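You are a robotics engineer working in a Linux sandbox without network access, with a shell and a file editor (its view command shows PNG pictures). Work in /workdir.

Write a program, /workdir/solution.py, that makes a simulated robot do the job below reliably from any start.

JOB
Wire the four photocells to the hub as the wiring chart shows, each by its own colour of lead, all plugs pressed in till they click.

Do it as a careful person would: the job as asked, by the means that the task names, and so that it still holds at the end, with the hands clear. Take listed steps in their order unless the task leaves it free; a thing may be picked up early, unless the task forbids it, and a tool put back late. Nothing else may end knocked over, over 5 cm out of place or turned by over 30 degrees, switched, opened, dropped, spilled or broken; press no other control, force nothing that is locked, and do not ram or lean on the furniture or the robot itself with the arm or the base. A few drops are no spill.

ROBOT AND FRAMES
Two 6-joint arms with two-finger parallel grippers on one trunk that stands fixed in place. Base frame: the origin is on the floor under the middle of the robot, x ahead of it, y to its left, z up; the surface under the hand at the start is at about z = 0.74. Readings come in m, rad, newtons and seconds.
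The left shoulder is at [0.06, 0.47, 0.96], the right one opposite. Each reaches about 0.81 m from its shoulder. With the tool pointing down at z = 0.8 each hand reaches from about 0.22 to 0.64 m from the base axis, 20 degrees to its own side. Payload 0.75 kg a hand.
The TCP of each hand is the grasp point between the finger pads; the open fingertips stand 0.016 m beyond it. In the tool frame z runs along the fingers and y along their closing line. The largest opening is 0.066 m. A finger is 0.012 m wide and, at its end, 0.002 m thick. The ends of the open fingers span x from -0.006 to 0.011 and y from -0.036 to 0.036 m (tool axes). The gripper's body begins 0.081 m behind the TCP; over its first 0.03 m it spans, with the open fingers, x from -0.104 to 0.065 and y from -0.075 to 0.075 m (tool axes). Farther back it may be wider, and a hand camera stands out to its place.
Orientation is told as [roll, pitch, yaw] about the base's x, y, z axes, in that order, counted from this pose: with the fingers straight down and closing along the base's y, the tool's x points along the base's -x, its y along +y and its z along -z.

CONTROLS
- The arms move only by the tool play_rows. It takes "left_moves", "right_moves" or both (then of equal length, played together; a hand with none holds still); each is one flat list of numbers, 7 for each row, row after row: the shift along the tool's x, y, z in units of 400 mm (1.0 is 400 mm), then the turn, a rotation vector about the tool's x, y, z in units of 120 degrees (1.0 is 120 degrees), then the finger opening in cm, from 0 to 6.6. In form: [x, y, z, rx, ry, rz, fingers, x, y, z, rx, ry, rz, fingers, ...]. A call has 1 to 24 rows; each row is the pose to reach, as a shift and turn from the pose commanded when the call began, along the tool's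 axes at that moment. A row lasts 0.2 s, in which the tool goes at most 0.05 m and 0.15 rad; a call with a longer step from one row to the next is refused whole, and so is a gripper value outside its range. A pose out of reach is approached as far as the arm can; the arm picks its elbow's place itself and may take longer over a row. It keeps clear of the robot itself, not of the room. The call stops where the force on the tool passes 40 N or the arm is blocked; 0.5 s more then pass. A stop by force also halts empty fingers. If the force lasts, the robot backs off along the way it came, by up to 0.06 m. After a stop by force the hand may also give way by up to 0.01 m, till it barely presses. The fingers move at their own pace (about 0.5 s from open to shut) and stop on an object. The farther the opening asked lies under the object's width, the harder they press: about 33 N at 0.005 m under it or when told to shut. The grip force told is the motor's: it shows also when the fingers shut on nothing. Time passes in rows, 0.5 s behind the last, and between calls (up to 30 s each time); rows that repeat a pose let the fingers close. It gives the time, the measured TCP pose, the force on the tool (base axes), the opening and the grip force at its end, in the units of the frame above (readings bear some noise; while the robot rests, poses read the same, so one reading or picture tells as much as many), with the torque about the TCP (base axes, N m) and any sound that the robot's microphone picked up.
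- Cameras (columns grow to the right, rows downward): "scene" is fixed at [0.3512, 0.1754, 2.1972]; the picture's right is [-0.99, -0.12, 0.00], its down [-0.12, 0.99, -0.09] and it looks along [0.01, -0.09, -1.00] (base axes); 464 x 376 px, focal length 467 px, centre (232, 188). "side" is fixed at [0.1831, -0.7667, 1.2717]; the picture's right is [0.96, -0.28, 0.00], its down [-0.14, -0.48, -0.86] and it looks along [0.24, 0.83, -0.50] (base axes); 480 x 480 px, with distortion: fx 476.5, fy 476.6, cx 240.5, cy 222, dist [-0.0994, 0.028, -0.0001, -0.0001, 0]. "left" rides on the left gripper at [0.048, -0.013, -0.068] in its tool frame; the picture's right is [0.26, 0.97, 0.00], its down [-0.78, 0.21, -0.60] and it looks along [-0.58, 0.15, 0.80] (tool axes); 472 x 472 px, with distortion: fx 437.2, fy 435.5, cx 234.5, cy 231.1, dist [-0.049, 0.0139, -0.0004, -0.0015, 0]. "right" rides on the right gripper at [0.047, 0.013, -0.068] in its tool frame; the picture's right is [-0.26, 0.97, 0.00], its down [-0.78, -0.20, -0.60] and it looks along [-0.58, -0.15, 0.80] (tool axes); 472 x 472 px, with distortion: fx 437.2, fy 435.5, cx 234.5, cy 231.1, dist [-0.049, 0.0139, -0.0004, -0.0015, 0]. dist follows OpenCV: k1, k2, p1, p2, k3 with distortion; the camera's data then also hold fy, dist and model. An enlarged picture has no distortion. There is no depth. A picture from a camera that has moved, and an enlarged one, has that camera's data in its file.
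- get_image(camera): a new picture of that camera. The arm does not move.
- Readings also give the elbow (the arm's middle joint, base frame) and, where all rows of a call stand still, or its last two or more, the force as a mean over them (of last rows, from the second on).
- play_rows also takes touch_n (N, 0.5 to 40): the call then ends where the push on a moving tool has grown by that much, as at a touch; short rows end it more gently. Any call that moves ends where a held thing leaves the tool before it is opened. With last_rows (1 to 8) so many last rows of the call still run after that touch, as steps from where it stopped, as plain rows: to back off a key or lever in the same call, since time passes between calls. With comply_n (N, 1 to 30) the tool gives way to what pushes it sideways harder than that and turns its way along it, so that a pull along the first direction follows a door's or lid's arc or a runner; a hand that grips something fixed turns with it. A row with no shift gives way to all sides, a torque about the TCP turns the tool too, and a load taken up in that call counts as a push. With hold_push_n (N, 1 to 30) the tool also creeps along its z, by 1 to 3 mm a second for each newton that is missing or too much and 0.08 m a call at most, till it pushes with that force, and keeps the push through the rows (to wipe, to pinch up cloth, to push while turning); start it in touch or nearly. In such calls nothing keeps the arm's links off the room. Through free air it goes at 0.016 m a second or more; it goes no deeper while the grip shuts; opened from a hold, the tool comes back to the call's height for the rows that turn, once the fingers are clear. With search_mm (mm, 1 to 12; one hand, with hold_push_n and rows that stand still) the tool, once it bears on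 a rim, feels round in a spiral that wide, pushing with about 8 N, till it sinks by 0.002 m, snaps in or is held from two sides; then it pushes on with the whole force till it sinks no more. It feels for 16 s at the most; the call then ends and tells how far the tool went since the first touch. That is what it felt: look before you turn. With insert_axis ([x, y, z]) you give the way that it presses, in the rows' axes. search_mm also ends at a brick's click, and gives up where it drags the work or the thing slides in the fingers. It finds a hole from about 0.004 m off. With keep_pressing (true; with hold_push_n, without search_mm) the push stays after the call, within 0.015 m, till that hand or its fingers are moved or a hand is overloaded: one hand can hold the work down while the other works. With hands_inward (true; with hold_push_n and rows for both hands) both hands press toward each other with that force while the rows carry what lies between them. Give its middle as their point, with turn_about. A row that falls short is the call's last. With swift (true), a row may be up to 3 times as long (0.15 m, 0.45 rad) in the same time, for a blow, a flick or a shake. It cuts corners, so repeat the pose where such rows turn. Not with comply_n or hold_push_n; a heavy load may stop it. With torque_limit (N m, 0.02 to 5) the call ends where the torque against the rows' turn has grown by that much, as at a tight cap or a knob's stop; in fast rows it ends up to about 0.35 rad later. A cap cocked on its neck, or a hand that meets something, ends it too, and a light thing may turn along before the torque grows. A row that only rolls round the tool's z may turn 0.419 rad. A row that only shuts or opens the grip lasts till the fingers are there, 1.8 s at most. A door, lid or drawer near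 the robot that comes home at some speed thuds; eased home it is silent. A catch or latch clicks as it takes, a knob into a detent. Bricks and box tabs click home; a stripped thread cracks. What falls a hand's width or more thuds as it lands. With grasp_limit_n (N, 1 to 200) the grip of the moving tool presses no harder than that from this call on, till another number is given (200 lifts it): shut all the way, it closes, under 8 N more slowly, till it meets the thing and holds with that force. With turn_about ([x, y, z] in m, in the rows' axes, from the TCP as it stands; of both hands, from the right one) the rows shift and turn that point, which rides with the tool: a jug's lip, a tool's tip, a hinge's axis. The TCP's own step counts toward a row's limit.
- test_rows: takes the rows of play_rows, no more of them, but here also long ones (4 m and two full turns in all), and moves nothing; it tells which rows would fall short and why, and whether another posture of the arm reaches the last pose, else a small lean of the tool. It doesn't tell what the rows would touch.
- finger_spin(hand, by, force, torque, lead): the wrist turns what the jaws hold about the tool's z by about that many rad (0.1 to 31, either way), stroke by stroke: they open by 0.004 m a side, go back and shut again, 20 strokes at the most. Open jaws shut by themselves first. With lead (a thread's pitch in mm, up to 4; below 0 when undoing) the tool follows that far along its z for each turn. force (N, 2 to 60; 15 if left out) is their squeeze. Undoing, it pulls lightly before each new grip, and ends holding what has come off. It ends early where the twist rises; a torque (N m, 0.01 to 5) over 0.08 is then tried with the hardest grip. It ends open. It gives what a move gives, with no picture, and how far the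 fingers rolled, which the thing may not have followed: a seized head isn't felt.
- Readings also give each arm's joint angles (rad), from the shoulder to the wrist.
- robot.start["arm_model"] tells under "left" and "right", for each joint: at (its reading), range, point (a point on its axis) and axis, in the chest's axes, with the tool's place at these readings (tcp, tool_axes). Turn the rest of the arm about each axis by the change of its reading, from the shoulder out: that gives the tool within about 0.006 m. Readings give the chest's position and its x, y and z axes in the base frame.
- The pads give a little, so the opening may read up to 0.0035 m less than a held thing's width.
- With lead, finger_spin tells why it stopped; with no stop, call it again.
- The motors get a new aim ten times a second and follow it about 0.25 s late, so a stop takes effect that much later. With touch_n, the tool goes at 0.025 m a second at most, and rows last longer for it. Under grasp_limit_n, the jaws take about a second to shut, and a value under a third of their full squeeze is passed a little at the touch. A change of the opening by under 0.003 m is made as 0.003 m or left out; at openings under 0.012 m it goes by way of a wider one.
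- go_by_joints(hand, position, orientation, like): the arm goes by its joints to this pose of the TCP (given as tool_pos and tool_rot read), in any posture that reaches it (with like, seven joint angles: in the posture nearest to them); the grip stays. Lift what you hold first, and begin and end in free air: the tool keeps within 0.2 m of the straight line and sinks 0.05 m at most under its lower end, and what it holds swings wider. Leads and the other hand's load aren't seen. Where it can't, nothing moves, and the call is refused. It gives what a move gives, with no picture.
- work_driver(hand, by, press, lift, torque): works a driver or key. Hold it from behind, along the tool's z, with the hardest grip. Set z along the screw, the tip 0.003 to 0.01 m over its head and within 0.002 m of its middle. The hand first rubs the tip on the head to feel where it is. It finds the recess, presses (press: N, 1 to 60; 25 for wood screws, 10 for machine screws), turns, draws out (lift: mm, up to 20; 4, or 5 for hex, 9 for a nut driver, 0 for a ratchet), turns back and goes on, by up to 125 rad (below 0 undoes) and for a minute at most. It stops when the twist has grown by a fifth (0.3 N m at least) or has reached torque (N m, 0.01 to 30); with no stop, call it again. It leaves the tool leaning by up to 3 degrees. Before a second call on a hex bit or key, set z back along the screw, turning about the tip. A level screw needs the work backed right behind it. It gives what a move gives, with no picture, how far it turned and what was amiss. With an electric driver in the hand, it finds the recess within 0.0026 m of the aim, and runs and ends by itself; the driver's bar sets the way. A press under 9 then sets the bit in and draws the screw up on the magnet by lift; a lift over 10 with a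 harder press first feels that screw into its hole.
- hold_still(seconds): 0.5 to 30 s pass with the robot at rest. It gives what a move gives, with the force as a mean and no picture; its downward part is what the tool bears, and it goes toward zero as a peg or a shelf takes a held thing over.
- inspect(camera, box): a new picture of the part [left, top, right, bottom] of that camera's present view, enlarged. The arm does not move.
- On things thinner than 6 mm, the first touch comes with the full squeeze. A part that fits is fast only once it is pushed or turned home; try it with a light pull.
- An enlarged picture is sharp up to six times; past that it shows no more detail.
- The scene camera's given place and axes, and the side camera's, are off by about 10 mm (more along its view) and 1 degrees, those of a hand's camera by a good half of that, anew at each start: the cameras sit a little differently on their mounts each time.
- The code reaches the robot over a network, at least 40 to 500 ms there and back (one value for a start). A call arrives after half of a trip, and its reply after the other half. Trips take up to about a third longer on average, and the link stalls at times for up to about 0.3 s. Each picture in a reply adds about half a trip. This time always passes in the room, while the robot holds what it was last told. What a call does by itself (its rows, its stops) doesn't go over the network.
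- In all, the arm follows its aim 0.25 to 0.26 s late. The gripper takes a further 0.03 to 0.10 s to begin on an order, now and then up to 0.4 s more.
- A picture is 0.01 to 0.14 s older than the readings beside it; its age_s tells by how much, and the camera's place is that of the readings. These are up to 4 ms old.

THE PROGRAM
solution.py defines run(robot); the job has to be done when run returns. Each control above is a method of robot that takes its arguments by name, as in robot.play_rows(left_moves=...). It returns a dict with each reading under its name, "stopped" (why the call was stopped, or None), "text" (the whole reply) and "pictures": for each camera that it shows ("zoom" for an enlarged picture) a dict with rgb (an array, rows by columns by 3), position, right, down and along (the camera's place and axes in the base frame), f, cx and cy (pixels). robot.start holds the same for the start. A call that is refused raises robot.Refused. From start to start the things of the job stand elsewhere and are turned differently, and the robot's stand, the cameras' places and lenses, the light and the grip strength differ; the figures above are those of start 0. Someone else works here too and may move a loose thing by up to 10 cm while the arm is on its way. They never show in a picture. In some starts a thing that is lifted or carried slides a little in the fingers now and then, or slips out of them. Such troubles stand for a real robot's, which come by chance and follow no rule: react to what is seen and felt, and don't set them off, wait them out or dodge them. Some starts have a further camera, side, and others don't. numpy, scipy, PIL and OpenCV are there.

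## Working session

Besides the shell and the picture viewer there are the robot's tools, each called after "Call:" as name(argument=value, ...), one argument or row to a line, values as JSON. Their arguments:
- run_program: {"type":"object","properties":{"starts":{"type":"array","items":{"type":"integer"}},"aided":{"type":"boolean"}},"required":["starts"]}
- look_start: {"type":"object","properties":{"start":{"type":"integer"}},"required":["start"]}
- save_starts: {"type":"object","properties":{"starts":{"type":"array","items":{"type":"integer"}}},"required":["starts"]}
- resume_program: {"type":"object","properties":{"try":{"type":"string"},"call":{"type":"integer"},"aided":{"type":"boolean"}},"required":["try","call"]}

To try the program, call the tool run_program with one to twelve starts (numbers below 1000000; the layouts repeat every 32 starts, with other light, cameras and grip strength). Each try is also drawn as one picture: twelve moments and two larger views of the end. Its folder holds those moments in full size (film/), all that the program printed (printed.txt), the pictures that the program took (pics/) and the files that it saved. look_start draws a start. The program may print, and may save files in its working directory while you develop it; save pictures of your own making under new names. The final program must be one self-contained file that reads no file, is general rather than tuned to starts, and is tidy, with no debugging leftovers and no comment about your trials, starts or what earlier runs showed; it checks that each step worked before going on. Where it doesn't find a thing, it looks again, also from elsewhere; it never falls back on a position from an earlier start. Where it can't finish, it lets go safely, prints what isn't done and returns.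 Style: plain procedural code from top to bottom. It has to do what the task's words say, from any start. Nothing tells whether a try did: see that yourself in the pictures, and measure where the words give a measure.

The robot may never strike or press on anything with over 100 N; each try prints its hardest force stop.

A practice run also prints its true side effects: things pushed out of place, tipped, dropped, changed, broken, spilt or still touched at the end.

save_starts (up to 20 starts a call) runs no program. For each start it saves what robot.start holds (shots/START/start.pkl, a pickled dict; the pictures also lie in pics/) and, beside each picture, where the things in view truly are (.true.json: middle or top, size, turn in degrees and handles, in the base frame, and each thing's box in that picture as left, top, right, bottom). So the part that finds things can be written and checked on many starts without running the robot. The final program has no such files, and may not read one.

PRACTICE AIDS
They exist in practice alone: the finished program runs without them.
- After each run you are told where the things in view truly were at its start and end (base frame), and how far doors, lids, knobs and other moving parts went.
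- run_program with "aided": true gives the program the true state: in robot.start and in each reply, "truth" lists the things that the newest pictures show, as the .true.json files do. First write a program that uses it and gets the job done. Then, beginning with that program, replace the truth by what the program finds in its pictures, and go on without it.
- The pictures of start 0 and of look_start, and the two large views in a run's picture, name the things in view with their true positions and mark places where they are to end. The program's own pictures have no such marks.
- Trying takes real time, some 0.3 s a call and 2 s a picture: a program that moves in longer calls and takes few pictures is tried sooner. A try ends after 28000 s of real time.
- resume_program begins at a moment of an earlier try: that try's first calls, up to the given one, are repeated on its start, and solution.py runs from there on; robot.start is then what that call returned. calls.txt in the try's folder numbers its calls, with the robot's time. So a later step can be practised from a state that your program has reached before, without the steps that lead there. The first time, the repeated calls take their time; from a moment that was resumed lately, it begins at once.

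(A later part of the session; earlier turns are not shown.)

```bash
cd /workdir && cat src/75_plugging.py src/80_job.py; cat build.sh exp/job.py exp/dbg.py
```

```text
# ---------------------------------------------------------------- plugging in

IN_HOLE = 0.0033  # a pin that stands on a socket's rim gets less deep than this
OFFSETS = 0.001 * np.array([(0, 0), (0, 0), (2.2, 0), (-2.2, 0), (0, 2.2), (0, -2.2), (4, 1), (-4, -1)])


def pin_depth(hand, socket):
    return socket_place(socket)[2] - apply(tool(hand) @ known.held[hand], PLUG_TIP * UP)[2]


def pin_in_hole(hand, socket):
    miss = apply(tool(hand) @ known.held[hand], PLUG_TIP * UP) - socket_place(socket)
    log("no click", 1e3 * miss)  #D
    return pin_depth(hand, socket) > IN_HOLE and np.hypot(*miss[:2]) < 0.005


def press(hand, point, forces, hopeless):
    """Press down ever harder till there is a click or it is hopeless(force). Tells whether it clicked."""
    clicks = known.sounds["snap"]

    def done(force):
        log("  press", force, (1e3 * (apply(tool(hand), point) - first)).round(1), known.last[hand + "_ft_force"], known.last.get("heard"))  #D
        return known.sounds["snap"] > clicks or hopeless(force)

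    first = apply(tool(hand), point)  #D
    bear_on(hand, point, forces, done)
    return known.sounds["snap"] > clicks


def press_by_boot(hand, socket):
    """Press a plug that is part way in by its boot, where the fingers can't slide down it. Tells if it clicked."""
    corner, before = FINGERTIPS[1], tool(hand)
    plug, R = before @ known.held[hand], before[:3, :3]
    boot = socket_place(socket) + (PLUG_TIP + PLUG_FACE + 0.002 - pin_depth(hand, socket)) * UP
    goal = pose(R, boot + 0.005 * unit(R[:, 2] * [1, 1, 0]) - R @ corner)
    known.grip[hand] = None
    set_fingers(hand, 0.02)
    move(hand, shifted(goal, 0.003 * UP), 0.01)
    settle(hand, goal, 0.001)
    set_fingers(hand, 0)
    log("boot", 1e3 * width(hand))  #D
    snap(hand, tag="boot")  #D
    if width(hand) > 0.003 and press(hand, corner, np.arange(8, 33, 4),
                                     lambda _: apply(tool(hand), corner)[2] < boot[2] - 0.012):
        return True
    set_fingers(hand, 0.024)
    settle(hand, before)
    close_on(hand, plug, "plug")
    return False


def draw_out(hand, socket):
    if known.grip[hand] and pin_depth(hand, socket) > 0:
        bear_on(hand, known.held[hand][:3, 3], -np.arange(4, 29, 4), lambda _: pin_depth(hand, socket) < 0)


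def clear_socket(hand, colour, socket, heading):
    """Draw the pin out of a socket, and with it brush off any cord that lies there."""
    draw_out(hand, socket)
    place = socket_place(socket)
    move(hand, upright_pose(known.held[hand], place + 0.022 * UP, heading), 0.01)
    check_grip(hand)
    held = held_plug(hand, colour)
    for out in 0.018 * level_directions(6):
        stroke = [upright_pose(held, place + step, heading)
                  for step in (0.0027 * UP, out + 0.0027 * UP, out - 0.006 * UP, out + 0.01 * UP, 0.01 * UP)]
        if ease(hand, stroke[2], 0.012, known.seated) > 0:
            settle(hand, stroke[0], 0.0008)
            look(hand, place, socket)  #D
            for T in stroke[1:]:
                move(hand, T, 0.008)


def try_socket(hand, colour, socket, heading, offset):
    """Lower the held plug onto a socket, offset (ahead, left) from its middle, and press. Tells if it clicked."""
    place = socket_place(socket) + about_z(heading)[:, :2] @ offset
    move(hand, upright_pose(known.held[hand], place + 0.022 * UP, heading), 0.015)
    check_grip(hand)
    held = held_plug(hand, colour)
    if room_to_press(hand, held, upright_pose(held, place - 0.01 * UP, heading), 0.012, known.seated) < -0.3:
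        raise Trouble(f"the {colour} plug has turned in the fingers")
    tip = apply(held, PLUG_TIP * UP)
    move(hand, upright_pose(held, place + 0.011 * UP, heading))
    settle(hand, upright_pose(held, place + 0.005 * UP, heading), 0.001, 4)
    log("tip error", 1e3 * (apply(tool(hand), tip) - place))  #D
    look(hand, place, socket)  #D
    clicks = known.sounds["snap"]
    for height in (0.001, -0.003):
        move(hand, upright_pose(held, place + height * UP, heading), 0.002)
        log("tip error", 1e3 * (apply(tool(hand), tip) - place), known.last[hand + "_ft_force"])  #D
    if known.sounds["snap"] > clicks or press(hand, tip, PRESSES, lambda force: (
            force > 7 and not IN_HOLE < pin_depth(hand, socket) < 0.013)):
        return True
    check_grip(hand)
    held_plug(hand, colour, free=False)
    return False


def press_home(hand, colour, socket, heading):
    """Try a socket till the plug clicks: a little aside after a miss, in other ways after a jam."""
    misses = jams = 0
    while not try_socket(hand, colour, socket, heading, OFFSETS[misses]):
        if not pin_in_hole(hand, socket):
            misses += 1
            move_by(hand, 0.012 * UP, 0.005)
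        elif jams and press_by_boot(hand, socket):
            break
        else:
            jams += 1
            clear_socket(hand, colour, socket, heading)
        if misses == len(OFFSETS) or jams == 4:
            known.failures[hand, socket] += 1
            raise Trouble(f"the {colour} plug does not go into {socket}")
    log("CLICK", socket, OFFSETS[misses], jams)  #D


def plug_in(hand, colour, socket):
    """Take the held plug to a socket and press it in; the other hand follows if it holds the lead too."""
    held, place, helper = known.held[hand], socket_place(socket), other(hand)
    heading, rating = plug_in_heading(hand, socket, held, known.seated)
    log("plug in", hand, socket, np.degrees(heading), rating)  #D
    rise(hand, 0.95)
    for tip, lean in ((place * [1, 1, 0] + (PLATE_Z + 0.17) * UP, 0.7), (place + 0.022 * UP, 0.6)):
        goals = {hand: upright_pose(held, tip, heading)}
        if known.grip[helper]:
            goals[helper] = escort_pose(helper, goals[hand], lean)
        glide(goals, 0.025)
    try:
        press_home(hand, colour, socket, heading)
    except Trouble:
        draw_out(hand, socket)
        raise
    known.seated[socket], known.troubles = colour, 0
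    let_go(hand, 0.024)


# ---------------------------------------------------------------- the job

ROUNDS = 4  # how often the work on one lead is begun at the most


def fitness(hand, sockets, plugged):
    """How well a hand reaches all these sockets, one after the other; less well where it has failed before."""
    return min(plug_in_heading(hand, socket, USUAL_HOLD, [*plugged, *sockets[:k]])[1]
               * 0.4 ** known.failures[hand, socket] for k, socket in enumerate(sockets))


def holds_well(hand, colour, socket):
    """Whether a hand holds its plug so that it can press it into a socket."""
    held = held_plug(hand, colour)
    reach = max(np.cross(FINGERTIPS - held[:3, 3], held[:3, 2])[:, 1])
    rating = plug_in_heading(hand, socket, held, known.seated)[1]
    log("hold", reach, rating)  #D
    return rating > 0.1 and reach > 0.003


def first_end_step(colour, socket, able):
    """With both ends free: one hand that is able is to hold a plug, and the other the neck of the other plug."""
    holders = [hand for hand in SIDE if known.grip[hand]]
    plugger = next((hand for hand in able if known.grip[hand] == "plug"), None)
    if plugger and known.grip[other(plugger)] == "neck":
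        put_below(plugger)
        if holds_well(plugger, colour, socket):
            plug_in(plugger, colour, socket)
        else:
            let_go(plugger)
    elif len(holders) == 2:
        loser = other(plugger) if plugger else max(SIDE, key=lambda hand: (known.grip[hand] != "neck", hand in able))
        put_below(loser)
        let_go(loser)
    elif holders:
        free = other(holders[0])
        take_far_end(free, colour, "plug" if free in able and not plugger else "neck")
    else:
        wanted = {(hand, grip): 0.4 * (other(hand) in able) for hand in SIDE for grip in ("neck", "cord")}
        wanted.update({(hand, "plug"): 0.6 * (hand in able) - 0.3 + 0.8 * (known.troubles > 0) for hand in SIDE})
        way = find_lead(colour, wanted)
        if way is None:
            raise Trouble(f"the {colour} lead is nowhere to be picked up")
        pick_up(colour, way, wanted)
        tangled = hanger_on(way.hand, colour)
        if tangled:
            draw_off(other(way.hand), tangled)


def second_end_step(colour, filled, socket, able):
    """With one end in its socket: a hand that is able is to hold the other plug."""
    holders = [hand for hand in SIDE if known.grip[hand]]
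    plugger = next((hand for hand in able if known.grip[hand] == "plug"), None)
    if plugger and holds_well(plugger, colour, socket):
        if known.grip[other(plugger)]:
            let_go(other(plugger))
            park(other(plugger))
        plug_in(plugger, colour, socket)
    elif len(holders) == 2:
        let_go(next((hand for hand in able if known.grip[hand] != "neck"), able[0]))
    elif holders and other(holders[0]) in able and known.grip[holders[0]] == "neck" and known.troubles < 2:
        take_near_end(other(holders[0]), colour, filled)
    elif holders:
        lay_down(holders[0], filled, able)
    else:
        wanted = {(hand, "plug"): 0.5 for hand in able}
        wanted.update({(other(hand), "neck"): 0 for hand in able if known.troubles < 2})
        way = find_lead(colour, wanted)
        if way is None:
            unplug(max(SIDE, key=lambda hand: fitness(hand, [filled], known.seated.keys() - {filled})), colour, filled)
        else:
            pick_up(colour, way, wanted)


def recover():
    """After a trouble: see what the hands still hold, and clear the empty ones away."""
    rest()
    for hand in SIDE:
        with suppress(Trouble):
            check_grip(hand)
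    for hand in SIDE:
        if not known.grip[hand] and np.linalg.norm(tool(hand)[:3, 3] - park_pose(hand)[:3, 3]) > 0.05:
            let_go(hand)
            park(hand)


def wire(colour, sockets):
    """Join two sockets with the lead of one colour, a step at a time as things stand."""
    known.troubles = 0
    for _ in range(24):
        empty = [socket for socket in sockets if socket not in known.seated]
        if not empty:
            return
        rated = {hand: fitness(hand, empty, known.seated) for hand in SIDE}
        able = [hand for hand in sorted(SIDE, key=rated.get, reverse=True)
                if rated[hand] >= min(0.35, max(rated.values()))]
        log("STEP", colour, able, known.grip, empty)  #D
        try:
            if len(empty) == 2:
                first_end_step(colour, empty[0], able)
            else:
                second_end_step(colour, sockets[empty[0] == sockets[0]], empty[0], able)
        except Trouble as trouble:
            log("TROUBLE", trouble)  #D
            shot("trouble", 0.8)  #D
            known.troubles += 1
            if known.troubles == 4:
                raise
            recover()
            if known.troubles == 2 and len(empty) == 2 and "plug" not in known.grip.values():
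                clear_hands()
    raise Trouble(f"no end to the work on the {colour} lead")


def clear_hands(sockets=()):
    """Put down the lead for these sockets if a hand still holds it, and park the hands."""
    filled = next((socket for socket in sockets if socket in known.seated), None)
    with suppress(Trouble):
        recover()
        holders = sorted((hand for hand in SIDE if known.grip[hand]), key=lambda hand: tool(hand)[2, 3])
        for hand in holders[:-1]:
            let_go(hand)
            park(hand)
        for hand in holders[-1:]:
            lay_down(hand, filled)
    for hand in SIDE:
        with suppress(Trouble):
            if known.grip[hand]:
                let_go(hand)
            park(hand)


def check_seated():
    """Look whether every plug that has clicked still stands in its socket; one that doesn't is to be done again."""
    if any(over_rig(hand) for hand in SIDE):
        return
    view = scene_view(apply(known.rig, [0.05, 0, 0]), 0.45)
    body = grid([-0.004, 0, 0.004], [-0.004, 0, 0.004], [0.016, 0.022, 0.028])
    for socket, colour in list(known.seated.items()):
        if nearest(colour_share(view, colour), project(view, socket_place(socket) + body)).mean() < 0.08:
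            log("PULLED", socket)  #D
            del known.seated[socket]


def outlook(colour, wiring, plugged):
    """How well the hands reach the sockets of this lead and then, in their best order, those of the rest."""
    empty = [socket for socket in wiring[colour] if socket not in plugged]
    rating, plugged = max(fitness(hand, empty, plugged) for hand in SIDE), {*plugged, *empty}
    later = [outlook(name, wiring, plugged) for name in COLOURS if not plugged >= set(wiring[name])]
    return min(0.6, rating) + max(later, default=0)


def next_lead(colours, wiring):
    """Which of these leads to wire next.

    What counts most is to leave room for the others. After that the inner photocells come first, since cords
    later crowd them, and then the lead that lies nearest to the rig.
    """
    def merit(colour):
        distance = min([clearance_from_rig(place[None, :3, 3]) for view in views
                        for _, place, _ in places_to_hold(view, colour)], default=0.3)
        return outlook(colour, wiring, known.seated) - 0.6 * abs(SOCKETS[wiring[colour][0]][1]) - 0.1 * distance

    views = table_views()
    return max(colours, key=merit)


def run(robot):
    begin(robot)
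    try:
        survey()
        wiring = read_chart()
    except Trouble as trouble:
        clear_hands()
        print(f"Nothing is wired: {trouble}.")
        return
    show_calibration(); save_state("state0.pkl")  #D
    rounds = Counter()
    while True:
        check_seated()
        unwired = [colour for colour in COLOURS if not known.seated.keys() >= set(wiring[colour])]
        fewest = min([rounds[colour] for colour in unwired], default=ROUNDS)
        if fewest == ROUNDS:
            break
        colour = next_lead([colour for colour in unwired if rounds[colour] // 2 == fewest // 2], wiring)
        rounds[colour] += 1
        try:
            wire(colour, wiring[colour])
        except Trouble as trouble:
            print(f"The {colour} lead is put down again: {trouble}.")
        clear_hands(wiring[colour])
    for colour in unwired:
        print(f"Not done: the {colour} lead from {wiring[colour][0]} to {wiring[colour][1]}.")
    if not unwired:
        log("ALL DONE")  #D
        print("All four photocells are wired; each plug clicked home.")
#!/bin/sh
# ./build.sh            -> final solution.py from src/ (lines ending in #D are dropped)
# ./build.sh exp/x.py   -> src/ + debugging helpers + experiment
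cd /workdir
if [ $# -eq 0 ]; then cat src/*.py | grep -v '#D$' > solution.py; else cat src/*.py exp/dbg.py "$@" > solution.py; fi
python -c "import ast;ast.parse(open('solution.py').read())"; wc -l solution.py
_run = run
def run(robot):
    try:
        _run(robot)
    except Exception as e:
        import traceback; traceback.print_exc(file=OUT); print('CRASH',repr(e))
    finally:
        dump()


# ======== development helpers (not part of the final program)
import pickle, time, os
np.set_printoptions(precision=4, suppress=True, linewidth=200)
LOG = []
def truth(name, r=None):
    return [t for t in (r or known.last).get('truth', []) if t['name'] == name]
def true_plugs(c, r=None):
    out = []
    for t in truth(c + ' plug', r):
        yaw, tilt = np.radians([t.get('yaw', 0), t.get('tilt', 0)])
        out.append((np.array(t['centre']), t.get('yaw'), t.get('tilt')))
    return out
def say(h, tag=''):
    r = known.last; T = tool(h)
    print(tag, r['time_s'], T[:3, 3], 'z', T[:3, 2].round(3), 'F', r[h + '_ft_force'], 'w', r[h + '_width'], r[h + '_grip_force'], r['stopped'] or '')
def extra(r=None):
    r = r or known.last
    log('   ', {k: v for k, v in r.items() if k not in ('text', 'truth', 'pictures', 'time_s', 'stopped') and not k.startswith(('left_', 'right_', 'chest')) and 'joints allow' not in k})
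def snap(cam, box=None, tag=''):
    r = known.robot.inspect(camera=cam, box=[int(b) for b in box]) if box is not None else known.robot.get_image(camera=cam)
    p = r['pictures']['zoom' if box is not None else cam]
    LOG.append(dict(cam=cam, tag=tag, pic=p, truth=r.get('truth'), tool={h: tool(h) for h in SIDE}, width={h: width(h) for h in SIDE}))
    return r
def around(cam, X, size, tag=''):
    c = known.cams[cam]; d = np.array(X) - c['position']; z = d @ c['along']
    u = c['cx'] + c['f'] * (d @ c['right']) / z; v = c['cy'] + c['f'] * (d @ c['down']) / z
    H, W = c['rgb'].shape[:2]
    u = np.clip(u, size / 2, W - size / 2); v = np.clip(v, size / 2, H - size / 2)
    return snap(cam, [u - size / 2, v - size / 2, u + size / 2, v + size / 2], tag)
def dump():
    pickle.dump(LOG, open('log.pkl', 'wb'))
    save_state()
def save_state(name='state.pkl'):
    pickle.dump({k: v for k, v in vars(known).items() if k not in ('robot',)}, open(name, 'wb'))
def show_calibration():
    log('rig', known.rig[:3, 3], turn_of(known.rig[:3, :3])[2], 'rms', calibrate(), 'sightings', len(known.sightings))
    for h in SIDE: log(h, np.degrees(known.offsets[h]).round(2), known.mount[h][:3, 3])
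def resume(robot, path):
    vars(known).update(pickle.load(open(path, 'rb')))
    known.robot = robot
    rest()
OUT = open('trace.txt', 'w')
def log(*a):
    print(round(known.last['time_s']), *[np.round(x, 3) if isinstance(x, float) else x for x in a], file=OUT, flush=True)

TAG = ['']
_take = take
def take(camera, box=None):
    p = _take(camera, box)
    LOG.append(dict(cam=camera, tag=TAG[0], pic=dict(p, rgb=cv2.imencode('.jpg', p['rgb'], [cv2.IMWRITE_JPEG_QUALITY, 90, cv2.IMWRITE_JPEG_SAMPLING_FACTOR, cv2.IMWRITE_JPEG_SAMPLING_FACTOR_444])[1]), t=known.last['time_s'], tool={h: tool(h) for h in SIDE},
                    width={h: width(h) for h in SIDE}, held=dict(getattr(known, 'held', {})), seated=dict(known.seated)))
    return p
def snap(cam, tag=''):
    TAG[0]=tag; take(cam); TAG[0]=''
def look(h,place,tag):
    u=np.clip(project(dict(known.lens[h],pose=tool(h)@known.mount[h]),place+0.006*UP),80,390)
    TAG[0]='look '+tag; take(h,[*(u-80),*(u+80)]); TAG[0]=''
def shot(tag,span=0.45):
    TAG[0]='shot '+tag; scene_view(apply(known.rig,[0.05,0,0]),span); TAG[0]=''

STEPS = []
_log = log
def log(*a):
    _log(*a)
    if a and a[0] in ('STEP', 'plug in', 'MARK'):
        STEPS.append(pickle.loads(pickle.dumps({k: v for k, v in vars(known).items() if k not in ('robot', 'lens', 'scene', 'last', 'sightings')} | dict(t=known.last['time_s']))))
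        pickle.dump(STEPS, open('steps.pkl', 'wb'))
def resume_step(robot, run):
    """state0.pkl plus the last step's state before the moment resumed"""
    vars(known).update(pickle.load(open(f'/workdir/runs/{run}/state0.pkl', 'rb')))
    known.robot = robot; r = robot.hold_still(seconds=0.5)
    vars(known).update([s for s in pickle.load(open(f'/workdir/runs/{run}/steps.pkl', 'rb')) if s['t'] <= r['time_s']][-1])
    keep(r); save_state('state0.pkl')

VIEWS = []
_dump = dump
def dump():
    _dump()
    if VIEWS:
        pickle.dump([[{k: (v.astype('f2') if k == 'rgb' else v) for k, v in w.items() if k in ('rgb', 'f', 'centre', 'pose', 'hidden')} for w in views] for views in VIEWS[:2]], open('views.pkl', 'wb'))
```

```bash
cd /workdir && cat src/30_pictures.py src/40_fingers.py src/45_cameras.py src/50_rig.py src/52_chart.py
```

```text
# ---------------------------------------------------------------- pictures

def as_view(picture, balance=1.0):
    """A picture as a white-balanced pinhole view."""
    rgb, f = picture["rgb"], picture["f"]
    centre = np.array([picture["cx"], picture["cy"]]) - 0.5
    if picture.get("dist") is not None:
        lens = np.array([[f, 0, centre[0]], [0, picture.get("fy", f), centre[1]], [0, 0, 1]])
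        ideal = np.array([[f, 0, centre[0]], [0, f, centre[1]], [0, 0, 1]])
        maps = cv2.initUndistortRectifyMap(lens, np.array(picture["dist"], float), None, ideal,
                                           rgb.shape[1::-1], cv2.CV_32FC1)
        rgb = cv2.remap(rgb, *maps, cv2.INTER_CUBIC, borderMode=cv2.BORDER_REPLICATE)
    axes = np.column_stack([picture["right"], picture["down"], picture["along"]])
    return {"rgb": (rgb * balance).astype(np.float32), "f": f, "centre": centre,
            "pose": pose(turn(turn_of(axes)), picture["position"])}


def grey_balance(rgb):
    """Channel gains that make the dull, mid-bright parts of a picture grey."""
    pixels = rgb.reshape(-1, 3)[::7] + 1.0
    top = pixels.max(1)
    dull = pixels[(top > 60) & (top < 245) & (pixels.min(1) > 0.62 * top)]
    if len(dull) < 100:
        return np.ones(3)
    return 1 / np.median(dull / dull.mean(1, keepdims=True), axis=0)


def project(view, points):
    local = apply(inverse(view["pose"]), points)
    return view["centre"] + view["f"] * local[..., :2] / np.maximum(local[..., 2:], 1e-3)


def rays(view, pixels):
    flat = (np.asarray(pixels, float) - view["centre"]) / view["f"]
    return unit(np.concatenate([flat, np.ones_like(flat[..., :1])], -1)) @ view["pose"][:3, :3].T


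def on_level(view, pixels, z):
    eye, d = view["pose"][:3, 3], rays(view, pixels)
    return eye + d * (z - eye[2]) / np.minimum(d[..., 2:], -1e-3)


def in_view(view, pixels, margin=2):
    size = np.array(view["rgb"].shape[1::-1])
    inside = np.all((pixels >= margin) & (pixels <= size - 1 - margin), axis=-1)
    return inside & ~nearest(view["hidden"], pixels) if "hidden" in view else inside


def nearest(image, pixels):
    at = np.clip(pixels + 0.5, 0, np.array(image.shape[1::-1]) - 1).astype(int)
    return image[at[..., 1], at[..., 0]]


def sample(image, pixels):
    """Bilinear values of a one-channel image at pixels (..., 2)."""
    return ndimage.map_coordinates(image, [pixels[..., 1], pixels[..., 0]], order=1, mode="nearest")


def channel(view, name):
    """How light, dark or strongly of one colour each pixel is."""
    if name not in view:
        r, g, b = cv2.split(cv2.GaussianBlur(view["rgb"], (0, 0), 0.8))
        view.update(zip("rgb", 16 * np.sqrt(np.maximum([r, g, b], 0) + 4)))
        view["light"] = (r + g + b) / 3
        view["dark"] = -view["light"]
        view["top"] = np.maximum(r, np.maximum(g, b))
        view["red"] = r - g - np.abs(g - b)
        view["green"] = g - np.maximum(r, b)
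        view["blue"] = np.minimum(b - r, 2.5 * (b - g))
        view["yellow"] = np.minimum(r, g) - b - 0.5 * np.abs(r - g)
        for colour in COLOURS:
            view[colour + " tint"] = 200 * view[colour] / (view["top"] + 25)
    return view[name]


def colour_mask(view, colour):
    return channel(view, colour) > 0.24 * (channel(view, "top") + 25)


# An outline is (points, tangents, channels): points on edges of a model, where
# the named channel is higher on the side to which tangent x line of sight points
# ("any" takes any change across the edge).

def segment(a, b, count, name):
    t = (np.arange(count)[:, None] + 0.5) / count
    a, b = np.asarray(a, float), np.asarray(b, float)
    return a + t * (b - a), np.tile(unit(b - a), (count, 1)), np.full(count, name, "U12")


def arc(centre, radius, angles, name, sense=1):
    ring = np.column_stack([np.cos(angles), np.sin(angles), 0 * angles])
    return centre + radius * ring, sense * np.cross(UP, ring), np.full(len(angles), name, "U12")


def joined(parts):
    return tuple(np.concatenate(column) for column in zip(*parts))


def edge_pixels(view, T, points, tangents):
    """Pixels of outline points and the normals that point to the higher side."""
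    pixels = project(view, apply(T, points))
    along = unit(project(view, apply(T, points + 1e-4 * tangents)) - pixels)
    return pixels, np.column_stack([along[:, 1], -along[:, 0]])


def find_edges(view, pixels, normals, names, reach):
    """Offset along each normal to the best rising edge within reach, and its strength."""
    steps = np.arange(-reach - 2, reach + 2.1, 0.5)
    lines = pixels[:, None] + steps[:, None] * normals[:, None]
    rise = np.zeros(lines.shape[:2])
    for name in set(names):
        slopes = [2 * ndimage.gaussian_filter1d(sample(channel(view, part), lines[names == name]), 2.0, order=1,
                                                mode="nearest") for part in ("rgb" if name == "any" else [name])]
        rise[names == name] = np.sqrt(np.mean(np.square(slopes), axis=0)) if name == "any" else slopes[0]
    rise, steps = rise[:, 3:-3], steps[4:-4]
    before, middle, after = rise[:, :-2], rise[:, 1:-1], rise[:, 2:]
    peaks = np.where((middle >= before) & (middle > after), middle, 0)
    best = np.arange(len(pixels)), np.argmax(peaks * np.exp(-0.7 * (steps / reach) ** 2), axis=1)
    bend = np.minimum(before[best] - 2 * middle[best] + after[best], -1e-6)
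    fine = np.clip(0.25 * (before[best] - after[best]) / bend, -0.5, 0.5)
    return steps[best[1]] + fine, peaks[best]


def fit_outline(view, outline_at, T, slack, reaches, prior=None):
    """Move the pose T till its outline lies on the picture's edges.

    slack is how far each of the six freedoms is expected to lie from prior.
    Returns the pose and the share of the outline in view that found its edge.
    """
    prior = T if prior is None else prior
    slack, share = np.asarray(slack, float), 0.0
    for reach in reaches:
        points, tangents, names = outline_at(T)
        pixels, normals = edge_pixels(view, T, points, tangents)
        seen = in_view(view, pixels, 3)
        if seen.sum() < 12:
            return T, 0.0
        points, pixels, normals, names = points[seen], pixels[seen], normals[seen], names[seen]
        offsets, strength = find_edges(view, pixels, normals, names, reach)
        trust = np.clip((strength - 0.7) / 2.5, 0, 1)
        slopes = np.column_stack([
            ((project(view, apply(nudged(T, 1e-5 * e), points)) - pixels) * normals).sum(1) / 1e-5
            for e in np.eye(6)])
        away = inverse(prior) @ T
        away = np.r_[away[:3, 3], turn_of(away[:3, :3])]
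        step = np.zeros(6)
        for scale in np.geomspace(reach, max(0.6, reach / 5), 6):
            weighted = slopes.T * trust / (1 + ((offsets - slopes @ step) / scale) ** 2) ** 2
            step = np.linalg.solve(weighted @ slopes + np.diag(slack ** -2.0),
                                   weighted @ offsets - away / slack ** 2)
        T = nudged(T, step)
        share = np.mean(trust * (np.abs(offsets - slopes @ step) < 1.5))
    return T, share


def best_shift(view, outline, T, shifts, gap, full=40):
    """Of the shifts of pose T, the one with most contrast across the outline, and that contrast."""
    points, tangents, names = outline
    _, normals = edge_pixels(view, T, points, tangents)
    pixels = project(view, apply(T, points) + shifts[:, None])
    score = np.zeros(len(shifts))
    for name in set(names):
        at, across, image = pixels[:, names == name], gap * normals[names == name], channel(view, name)
        rise = nearest(image, at + across) - nearest(image, at - across)
        score += (np.tanh(rise / full) * in_view(view, at)).sum(1)
    return shifted(T, shifts[np.argmax(score)]), score.max() / len(points)


# ---------------------------------------------------------------- the fingers

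def finger_outline(opening):
    """Edges of both fingertips in the tool frame, as the hand's camera sees them."""
    parts = []
    for s in (1, -1):
        near, far = np.array([0.008, s * opening / 2, 0.016]), np.array([-0.002, s * opening / 2, 0.016])
        outer = near + [0, s * 0.0016, 0]
        for a, b, count in [(outer + 0.03 * np.array([0.2, s * 0.446, -1]), outer, 12),
                            (near - [0.001, 0, 0], far + [0.001, 0, 0], 8),
                            (far, far + 0.035 * np.array([-0.351, s * 0.097, -1]), 12)]:
            parts.append(segment(*((a, b) if s > 0 else (b, a)), count, "dark"))
    return joined(parts)


def fit_mount(views, nominal, opening):
    """The camera's pose in the tool frame, from pictures of the open fingers, and the fit's share."""
    view = dict(f=views[0]["f"], centre=views[0]["centre"], pose=nominal,
                rgb=np.mean([v["rgb"] for v in views], axis=0))
    outline, span = finger_outline(opening), np.arange(-0.018, 0.0181, 0.0015)
    T, _ = best_shift(view, outline, pose(), grid(span, span, span), 6)
    T, share = fit_outline(view, lambda _: outline, T, [0.02] * 3 + [0.012] * 3, (10, 6, 4, 3))
    return inverse(T) @ nominal, share


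def hide_fingers(view, tool, opening):
    """Mark the pixels that the fingers cover."""
    hidden = np.zeros(view["rgb"].shape[:2], np.uint8)
    for s in (1, -1):
        corners = np.array([[0.008, 0, 0.016], [-0.002, 0, 0.016], [0.008, 0.0016, 0.016], [0.019, 0.003, -0.034],
                            [-0.0196, 0.0048, -0.034], [0.018, 0.024, -0.034], [-0.02, 0.06, -0.034]])
        pixels = project(view, apply(tool, (corners + [0, opening / 2, 0]) * [1, s, 1]))
        cv2.fillConvexPoly(hidden, cv2.convexHull(np.clip(pixels, -2e4, 2e4).astype(np.int32)), 1)
    view["hidden"] = cv2.dilate(hidden, np.ones((7, 7), np.uint8)) > 0


# ---------------------------------------------------------------- taking pictures

def take(camera, box=None):
    if box is None:
        return known.robot.get_image(camera=camera)["pictures"][camera]
    return known.robot.inspect(camera=camera, box=[int(round(b)) for b in box])["pictures"]["zoom"]


def hand_view(hand):
    view = as_view(take(hand), known.balance[hand])
    view["pose"] = tool(hand) @ known.mount[hand]
    hide_fingers(view, tool(hand), width(hand))
    return view


def scene_view(around=None, span=None):
    """The scene camera's view; with around, enlarged so that it spans that many metres there."""
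    box = None
    if around is not None:
        whole, size = known.scene, np.array(known.scene["rgb"].shape[1::-1])
        half = min(0.5 * span * whole["f"] / np.linalg.norm(around - whole["pose"][:3, 3]), size.min() / 2)
        middle = np.clip(project(whole, around), half, size - half)
        box = [*(middle - half), *(middle + half)]
    view = as_view(take("scene", box), known.balance["scene"])
    view["pose"] = known.scene_error @ view["pose"]
    return view


# ---------------------------------------------------------------- the rig

# The rig's frame: on its plate under the middle of the row of ports, x toward the photocells.
PLATE_Z = TABLE_Z + 0.008
PORTS = np.array([[0, (2.5 - k) * 0.038, 0.038] for k in range(6)])
CELLS = np.array([[0.112, (1.5 - k) * 0.074, 0.074] for k in range(4)])
CELL_NAMES = ("LANE", "WIDE", "PUSHER", "OUTFEED")
PORT_NAMES = tuple(f"port {k + 1}" for k in range(6))
SOCKETS = dict(zip(CELL_NAMES + PORT_NAMES, (*CELLS, *PORTS)))
HOLE_RADIUS = 0.00316


def socket_place(name):
    return apply(known.rig, SOCKETS[name])


def rig_outline(eye, with_holes=True):
    """Edges of labels, photocells, hub and socket holes, as seen from eye (in the rig's frame)."""
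    parts = []
    for x, y, top in CELLS:
        label = [[0.0662, y - 0.0339, 0], [0.0861, y - 0.0339, 0], [0.0861, y + 0.0339, 0], [0.0662, y + 0.0339, 0]]
        parts += [segment(label[k], label[(k + 1) % 4], 5 if k % 2 else 3, "yellow") for k in range(4)]
        spot = [[0.111, y + 0.011, 0], [0.1013, y + 0.011, 0], [0.1013, y - 0.011, 0], [0.111, y - 0.011, 0]]
        parts += [segment(a, b, 2, "red") for a, b in zip(spot, spot[1:])]
        across = unit(np.cross(UP, [x, y, 0] - eye))
        for s in (1, -1):
            for radius, low, high, name in [(0.00767, top - 0.009, top - 0.002, "dark"), (0.0087, 0.016, 0.026, "red")]:
                foot = [x, y, 0] + s * radius * across
                parts.append(segment(*[foot + high * UP, foot + low * UP][::s], 2, name))
    if with_holes:
        parts += [arc(socket, HOLE_RADIUS, np.arange(10) * np.pi / 5, "dark") for socket in SOCKETS.values()]
    parts.append(segment([0.0144, -0.12, 0.0263], [0.0144, 0.12, 0.0263], 8, "dark"))
    for s in (1, -1):
        z = 0 if s * eye[1] > 0.1245 else 0.0263
        parts.append(segment(*[[0.012, s * 0.1245, z], [-0.03, s * 0.1245, z]][::s], 4, "dark"))
    return joined(parts)


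def rig_outline_for(view, with_holes=True):
    return lambda T: rig_outline(apply(inverse(T), view["pose"][:3, 3]), with_holes)


def rig_from_above(view, guess, reach):
    """The rig's pose within reach of a guess in a view from far above, and the fit's share."""
    pixel = np.linalg.norm(guess[:3, 3] - view["pose"][:3, 3]) / view["f"]
    span, best = np.arange(-reach, reach, 3 * pixel), (None, -1)
    for yaw in np.arange(-0.15, 0.16, 0.03):
        T = guess @ pose(about_z(yaw))
        found = best_shift(view, rig_outline_for(view, False)(T), T, grid(span, span, [0]), 2.5)
        best = max(best, found, key=lambda f: f[1])
    return fit_outline(view, rig_outline_for(view), best[0], [0.01, 0.01, 0.003, 0.003, 0.003, 0.05], (4, 3, 2))


def rig_from_near(view, guess, wide):
    """The rig's pose in a hand's view, and the fit's share; wide searches far around the guess."""
    span, slack, fits = np.arange(-0.048, 0.049, 0.004), [0.02] * 3 + [0.06] * 3, []
    for yaw in (-0.09, -0.045, 0, 0.045, 0.09) if wide else (0,):
        T = guess @ pose(about_z(yaw))
        if wide:
            T, _ = best_shift(view, rig_outline_for(view, False)(T), T, grid(span, span, span[6:19:3]), 6)
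        T, _ = fit_outline(view, rig_outline_for(view, False), T, slack, (12, 10, 8, 6))
        fits.append(fit_outline(view, rig_outline_for(view), T, slack, (5, 4, 3)))
    return max(fits, key=lambda f: f[1])


def note_sighting(hand, view, T):
    """Keep where the rig's edges lie in a hand's view, for calibrate."""
    points, tangents, names = rig_outline_for(view)(T)
    pixels, normals = edge_pixels(view, T, points, tangents)
    offsets, strength = find_edges(view, pixels, normals, names, 3)
    good = in_view(view, pixels, 5) & (strength > 2.5) & (np.abs(offsets) < 2)
    known.sightings.append(dict(hand=hand, tool=read_tool(hand), joints=read_joints(hand), f=view["f"],
                                centre=view["centre"], points=points[good], normals=normals[good],
                                pixels=(pixels + offsets[:, None] * normals)[good]))


def calibrate():
    """Fit the rig's place, the joints' zero errors and the cameras' mounts to all sightings."""
    spread = np.r_[0.05, 0.05, 0.001, 0.1,
                   np.tile([0.02, 0.01, 0.01, 0.05, 0.05, 0.05] + [0.0007] * 3 + [0.005] * 3, 2)]

    def unpack(x):
        x = x * spread
        arms = dict(zip(SIDE, x[4:].reshape(2, 12)))
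        return (nudged(known.rig_guess, [*x[:3], 0, 0, x[3]]), {hand: arms[hand][:6] for hand in SIDE},
                {hand: nudged(known.finger_mount[hand], arms[hand][6:]) for hand in SIDE})

    def misfit(x):
        rig, offsets, mounts = unpack(x)
        errors = [x]
        for seen in known.sightings:
            hand = seen["hand"]
            camera = corrected(hand, seen["tool"], seen["joints"], offsets[hand]) @ mounts[hand]
            pixels = project(dict(seen, pose=camera), apply(rig, seen["points"]))
            errors.append(((pixels - seen["pixels"]) * seen["normals"]).sum(1) / 6)
        return np.concatenate(errors)

    fit = least_squares(misfit, known.calibration)
    known.calibration = fit.x
    known.rig, known.offsets, known.mount = unpack(fit.x)
    return 6 * np.sqrt(np.mean(fit.fun[len(spread):] ** 2))


# ---------------------------------------------------------------- the chart

# The chart's frame: in the middle of its lower edge, x up the sheet, z out of it.
CHART_LEAN = about_y(np.radians(-60))
CHART_BOX = ([0, -0.21, -0.2], [0.306, 0.21, 0])
DRAWN_CELLS = np.array([[0.228, (1.5 - k) * 0.105, 0] for k in range(4)])
DRAWN_PORTS = np.array([[0.084, (2.5 - k) * 0.0534, 0] for k in range(6)])


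def chart_outline():
    """Edges of the circles that stand for photocells and ports, and of the bar that stands for the hub."""
    angles = (np.arange(8) + 0.5) * np.pi / 4
    bar = [[0.0435, -0.1705, 0], [0.098, -0.1705, 0], [0.098, 0.1705, 0], [0.0435, 0.1705, 0]]
    return joined([arc(centre, 0.0115, angles, "red") for centre in DRAWN_CELLS]
                  + [arc(centre, 0.009, angles, "light") for centre in DRAWN_PORTS]
                  + [segment(bar[k], bar[(k + 1) % 4], 12 if k % 2 else 4, "dark") for k in range(4)])


def find_chart(view):
    """The pose of the chart, which stands behind the rig, and the fit's share."""
    outline, foot = chart_outline(), apply(known.rig, [0.22, 0, TABLE_Z - PLATE_Z])
    shifts = grid(np.arange(-0.12, 0.13, 0.008), np.arange(-0.26, 0.261, 0.006), [0])
    T, _ = max((best_shift(view, outline, pose(about_z(yaw) @ CHART_LEAN, foot), shifts, 4)
                for yaw in np.arange(-0.3, 0.31, 0.05)), key=lambda found: found[1])
    return fit_outline(view, lambda _: outline, T, [0.01] * 3 + [0.03] * 3, (8, 6, 4, 3))


def drawn_colours(view, chart):
    """For each socket whose place on the chart is in view, the colour of the line that ends there, or None."""
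    stub, colours = grid(np.linspace(-0.004, 0.004, 5), [-0.0015, 0, 0.0015], [0]), {}
    for name, place in zip(SOCKETS, np.r_[DRAWN_CELLS - [0.02, 0, 0], DRAWN_PORTS + [0.022, 0, 0]]):
        pixels = project(view, apply(chart, place + stub))
        if in_view(view, pixels, 4).all():
            tints = [np.median(sample(channel(view, colour + " tint"), pixels)) for colour in COLOURS]
            colours[name] = COLOURS[np.argmax(tints)] if max(tints) > 35 else None
    return colours


def wiring_from(colours):
    """For each colour its photocell and port, or None if what was read makes no whole wiring."""
    ends = {colour: [[name for name in names if colours.get(name) == colour] for names in (CELL_NAMES, PORT_NAMES)]
            for colour in COLOURS}
    if all(len(cells) == len(ports) == 1 for cells, ports in ends.values()):
        return {colour: (cells[0], ports[0]) for colour, (cells, ports) in ends.items()}
    return None
```

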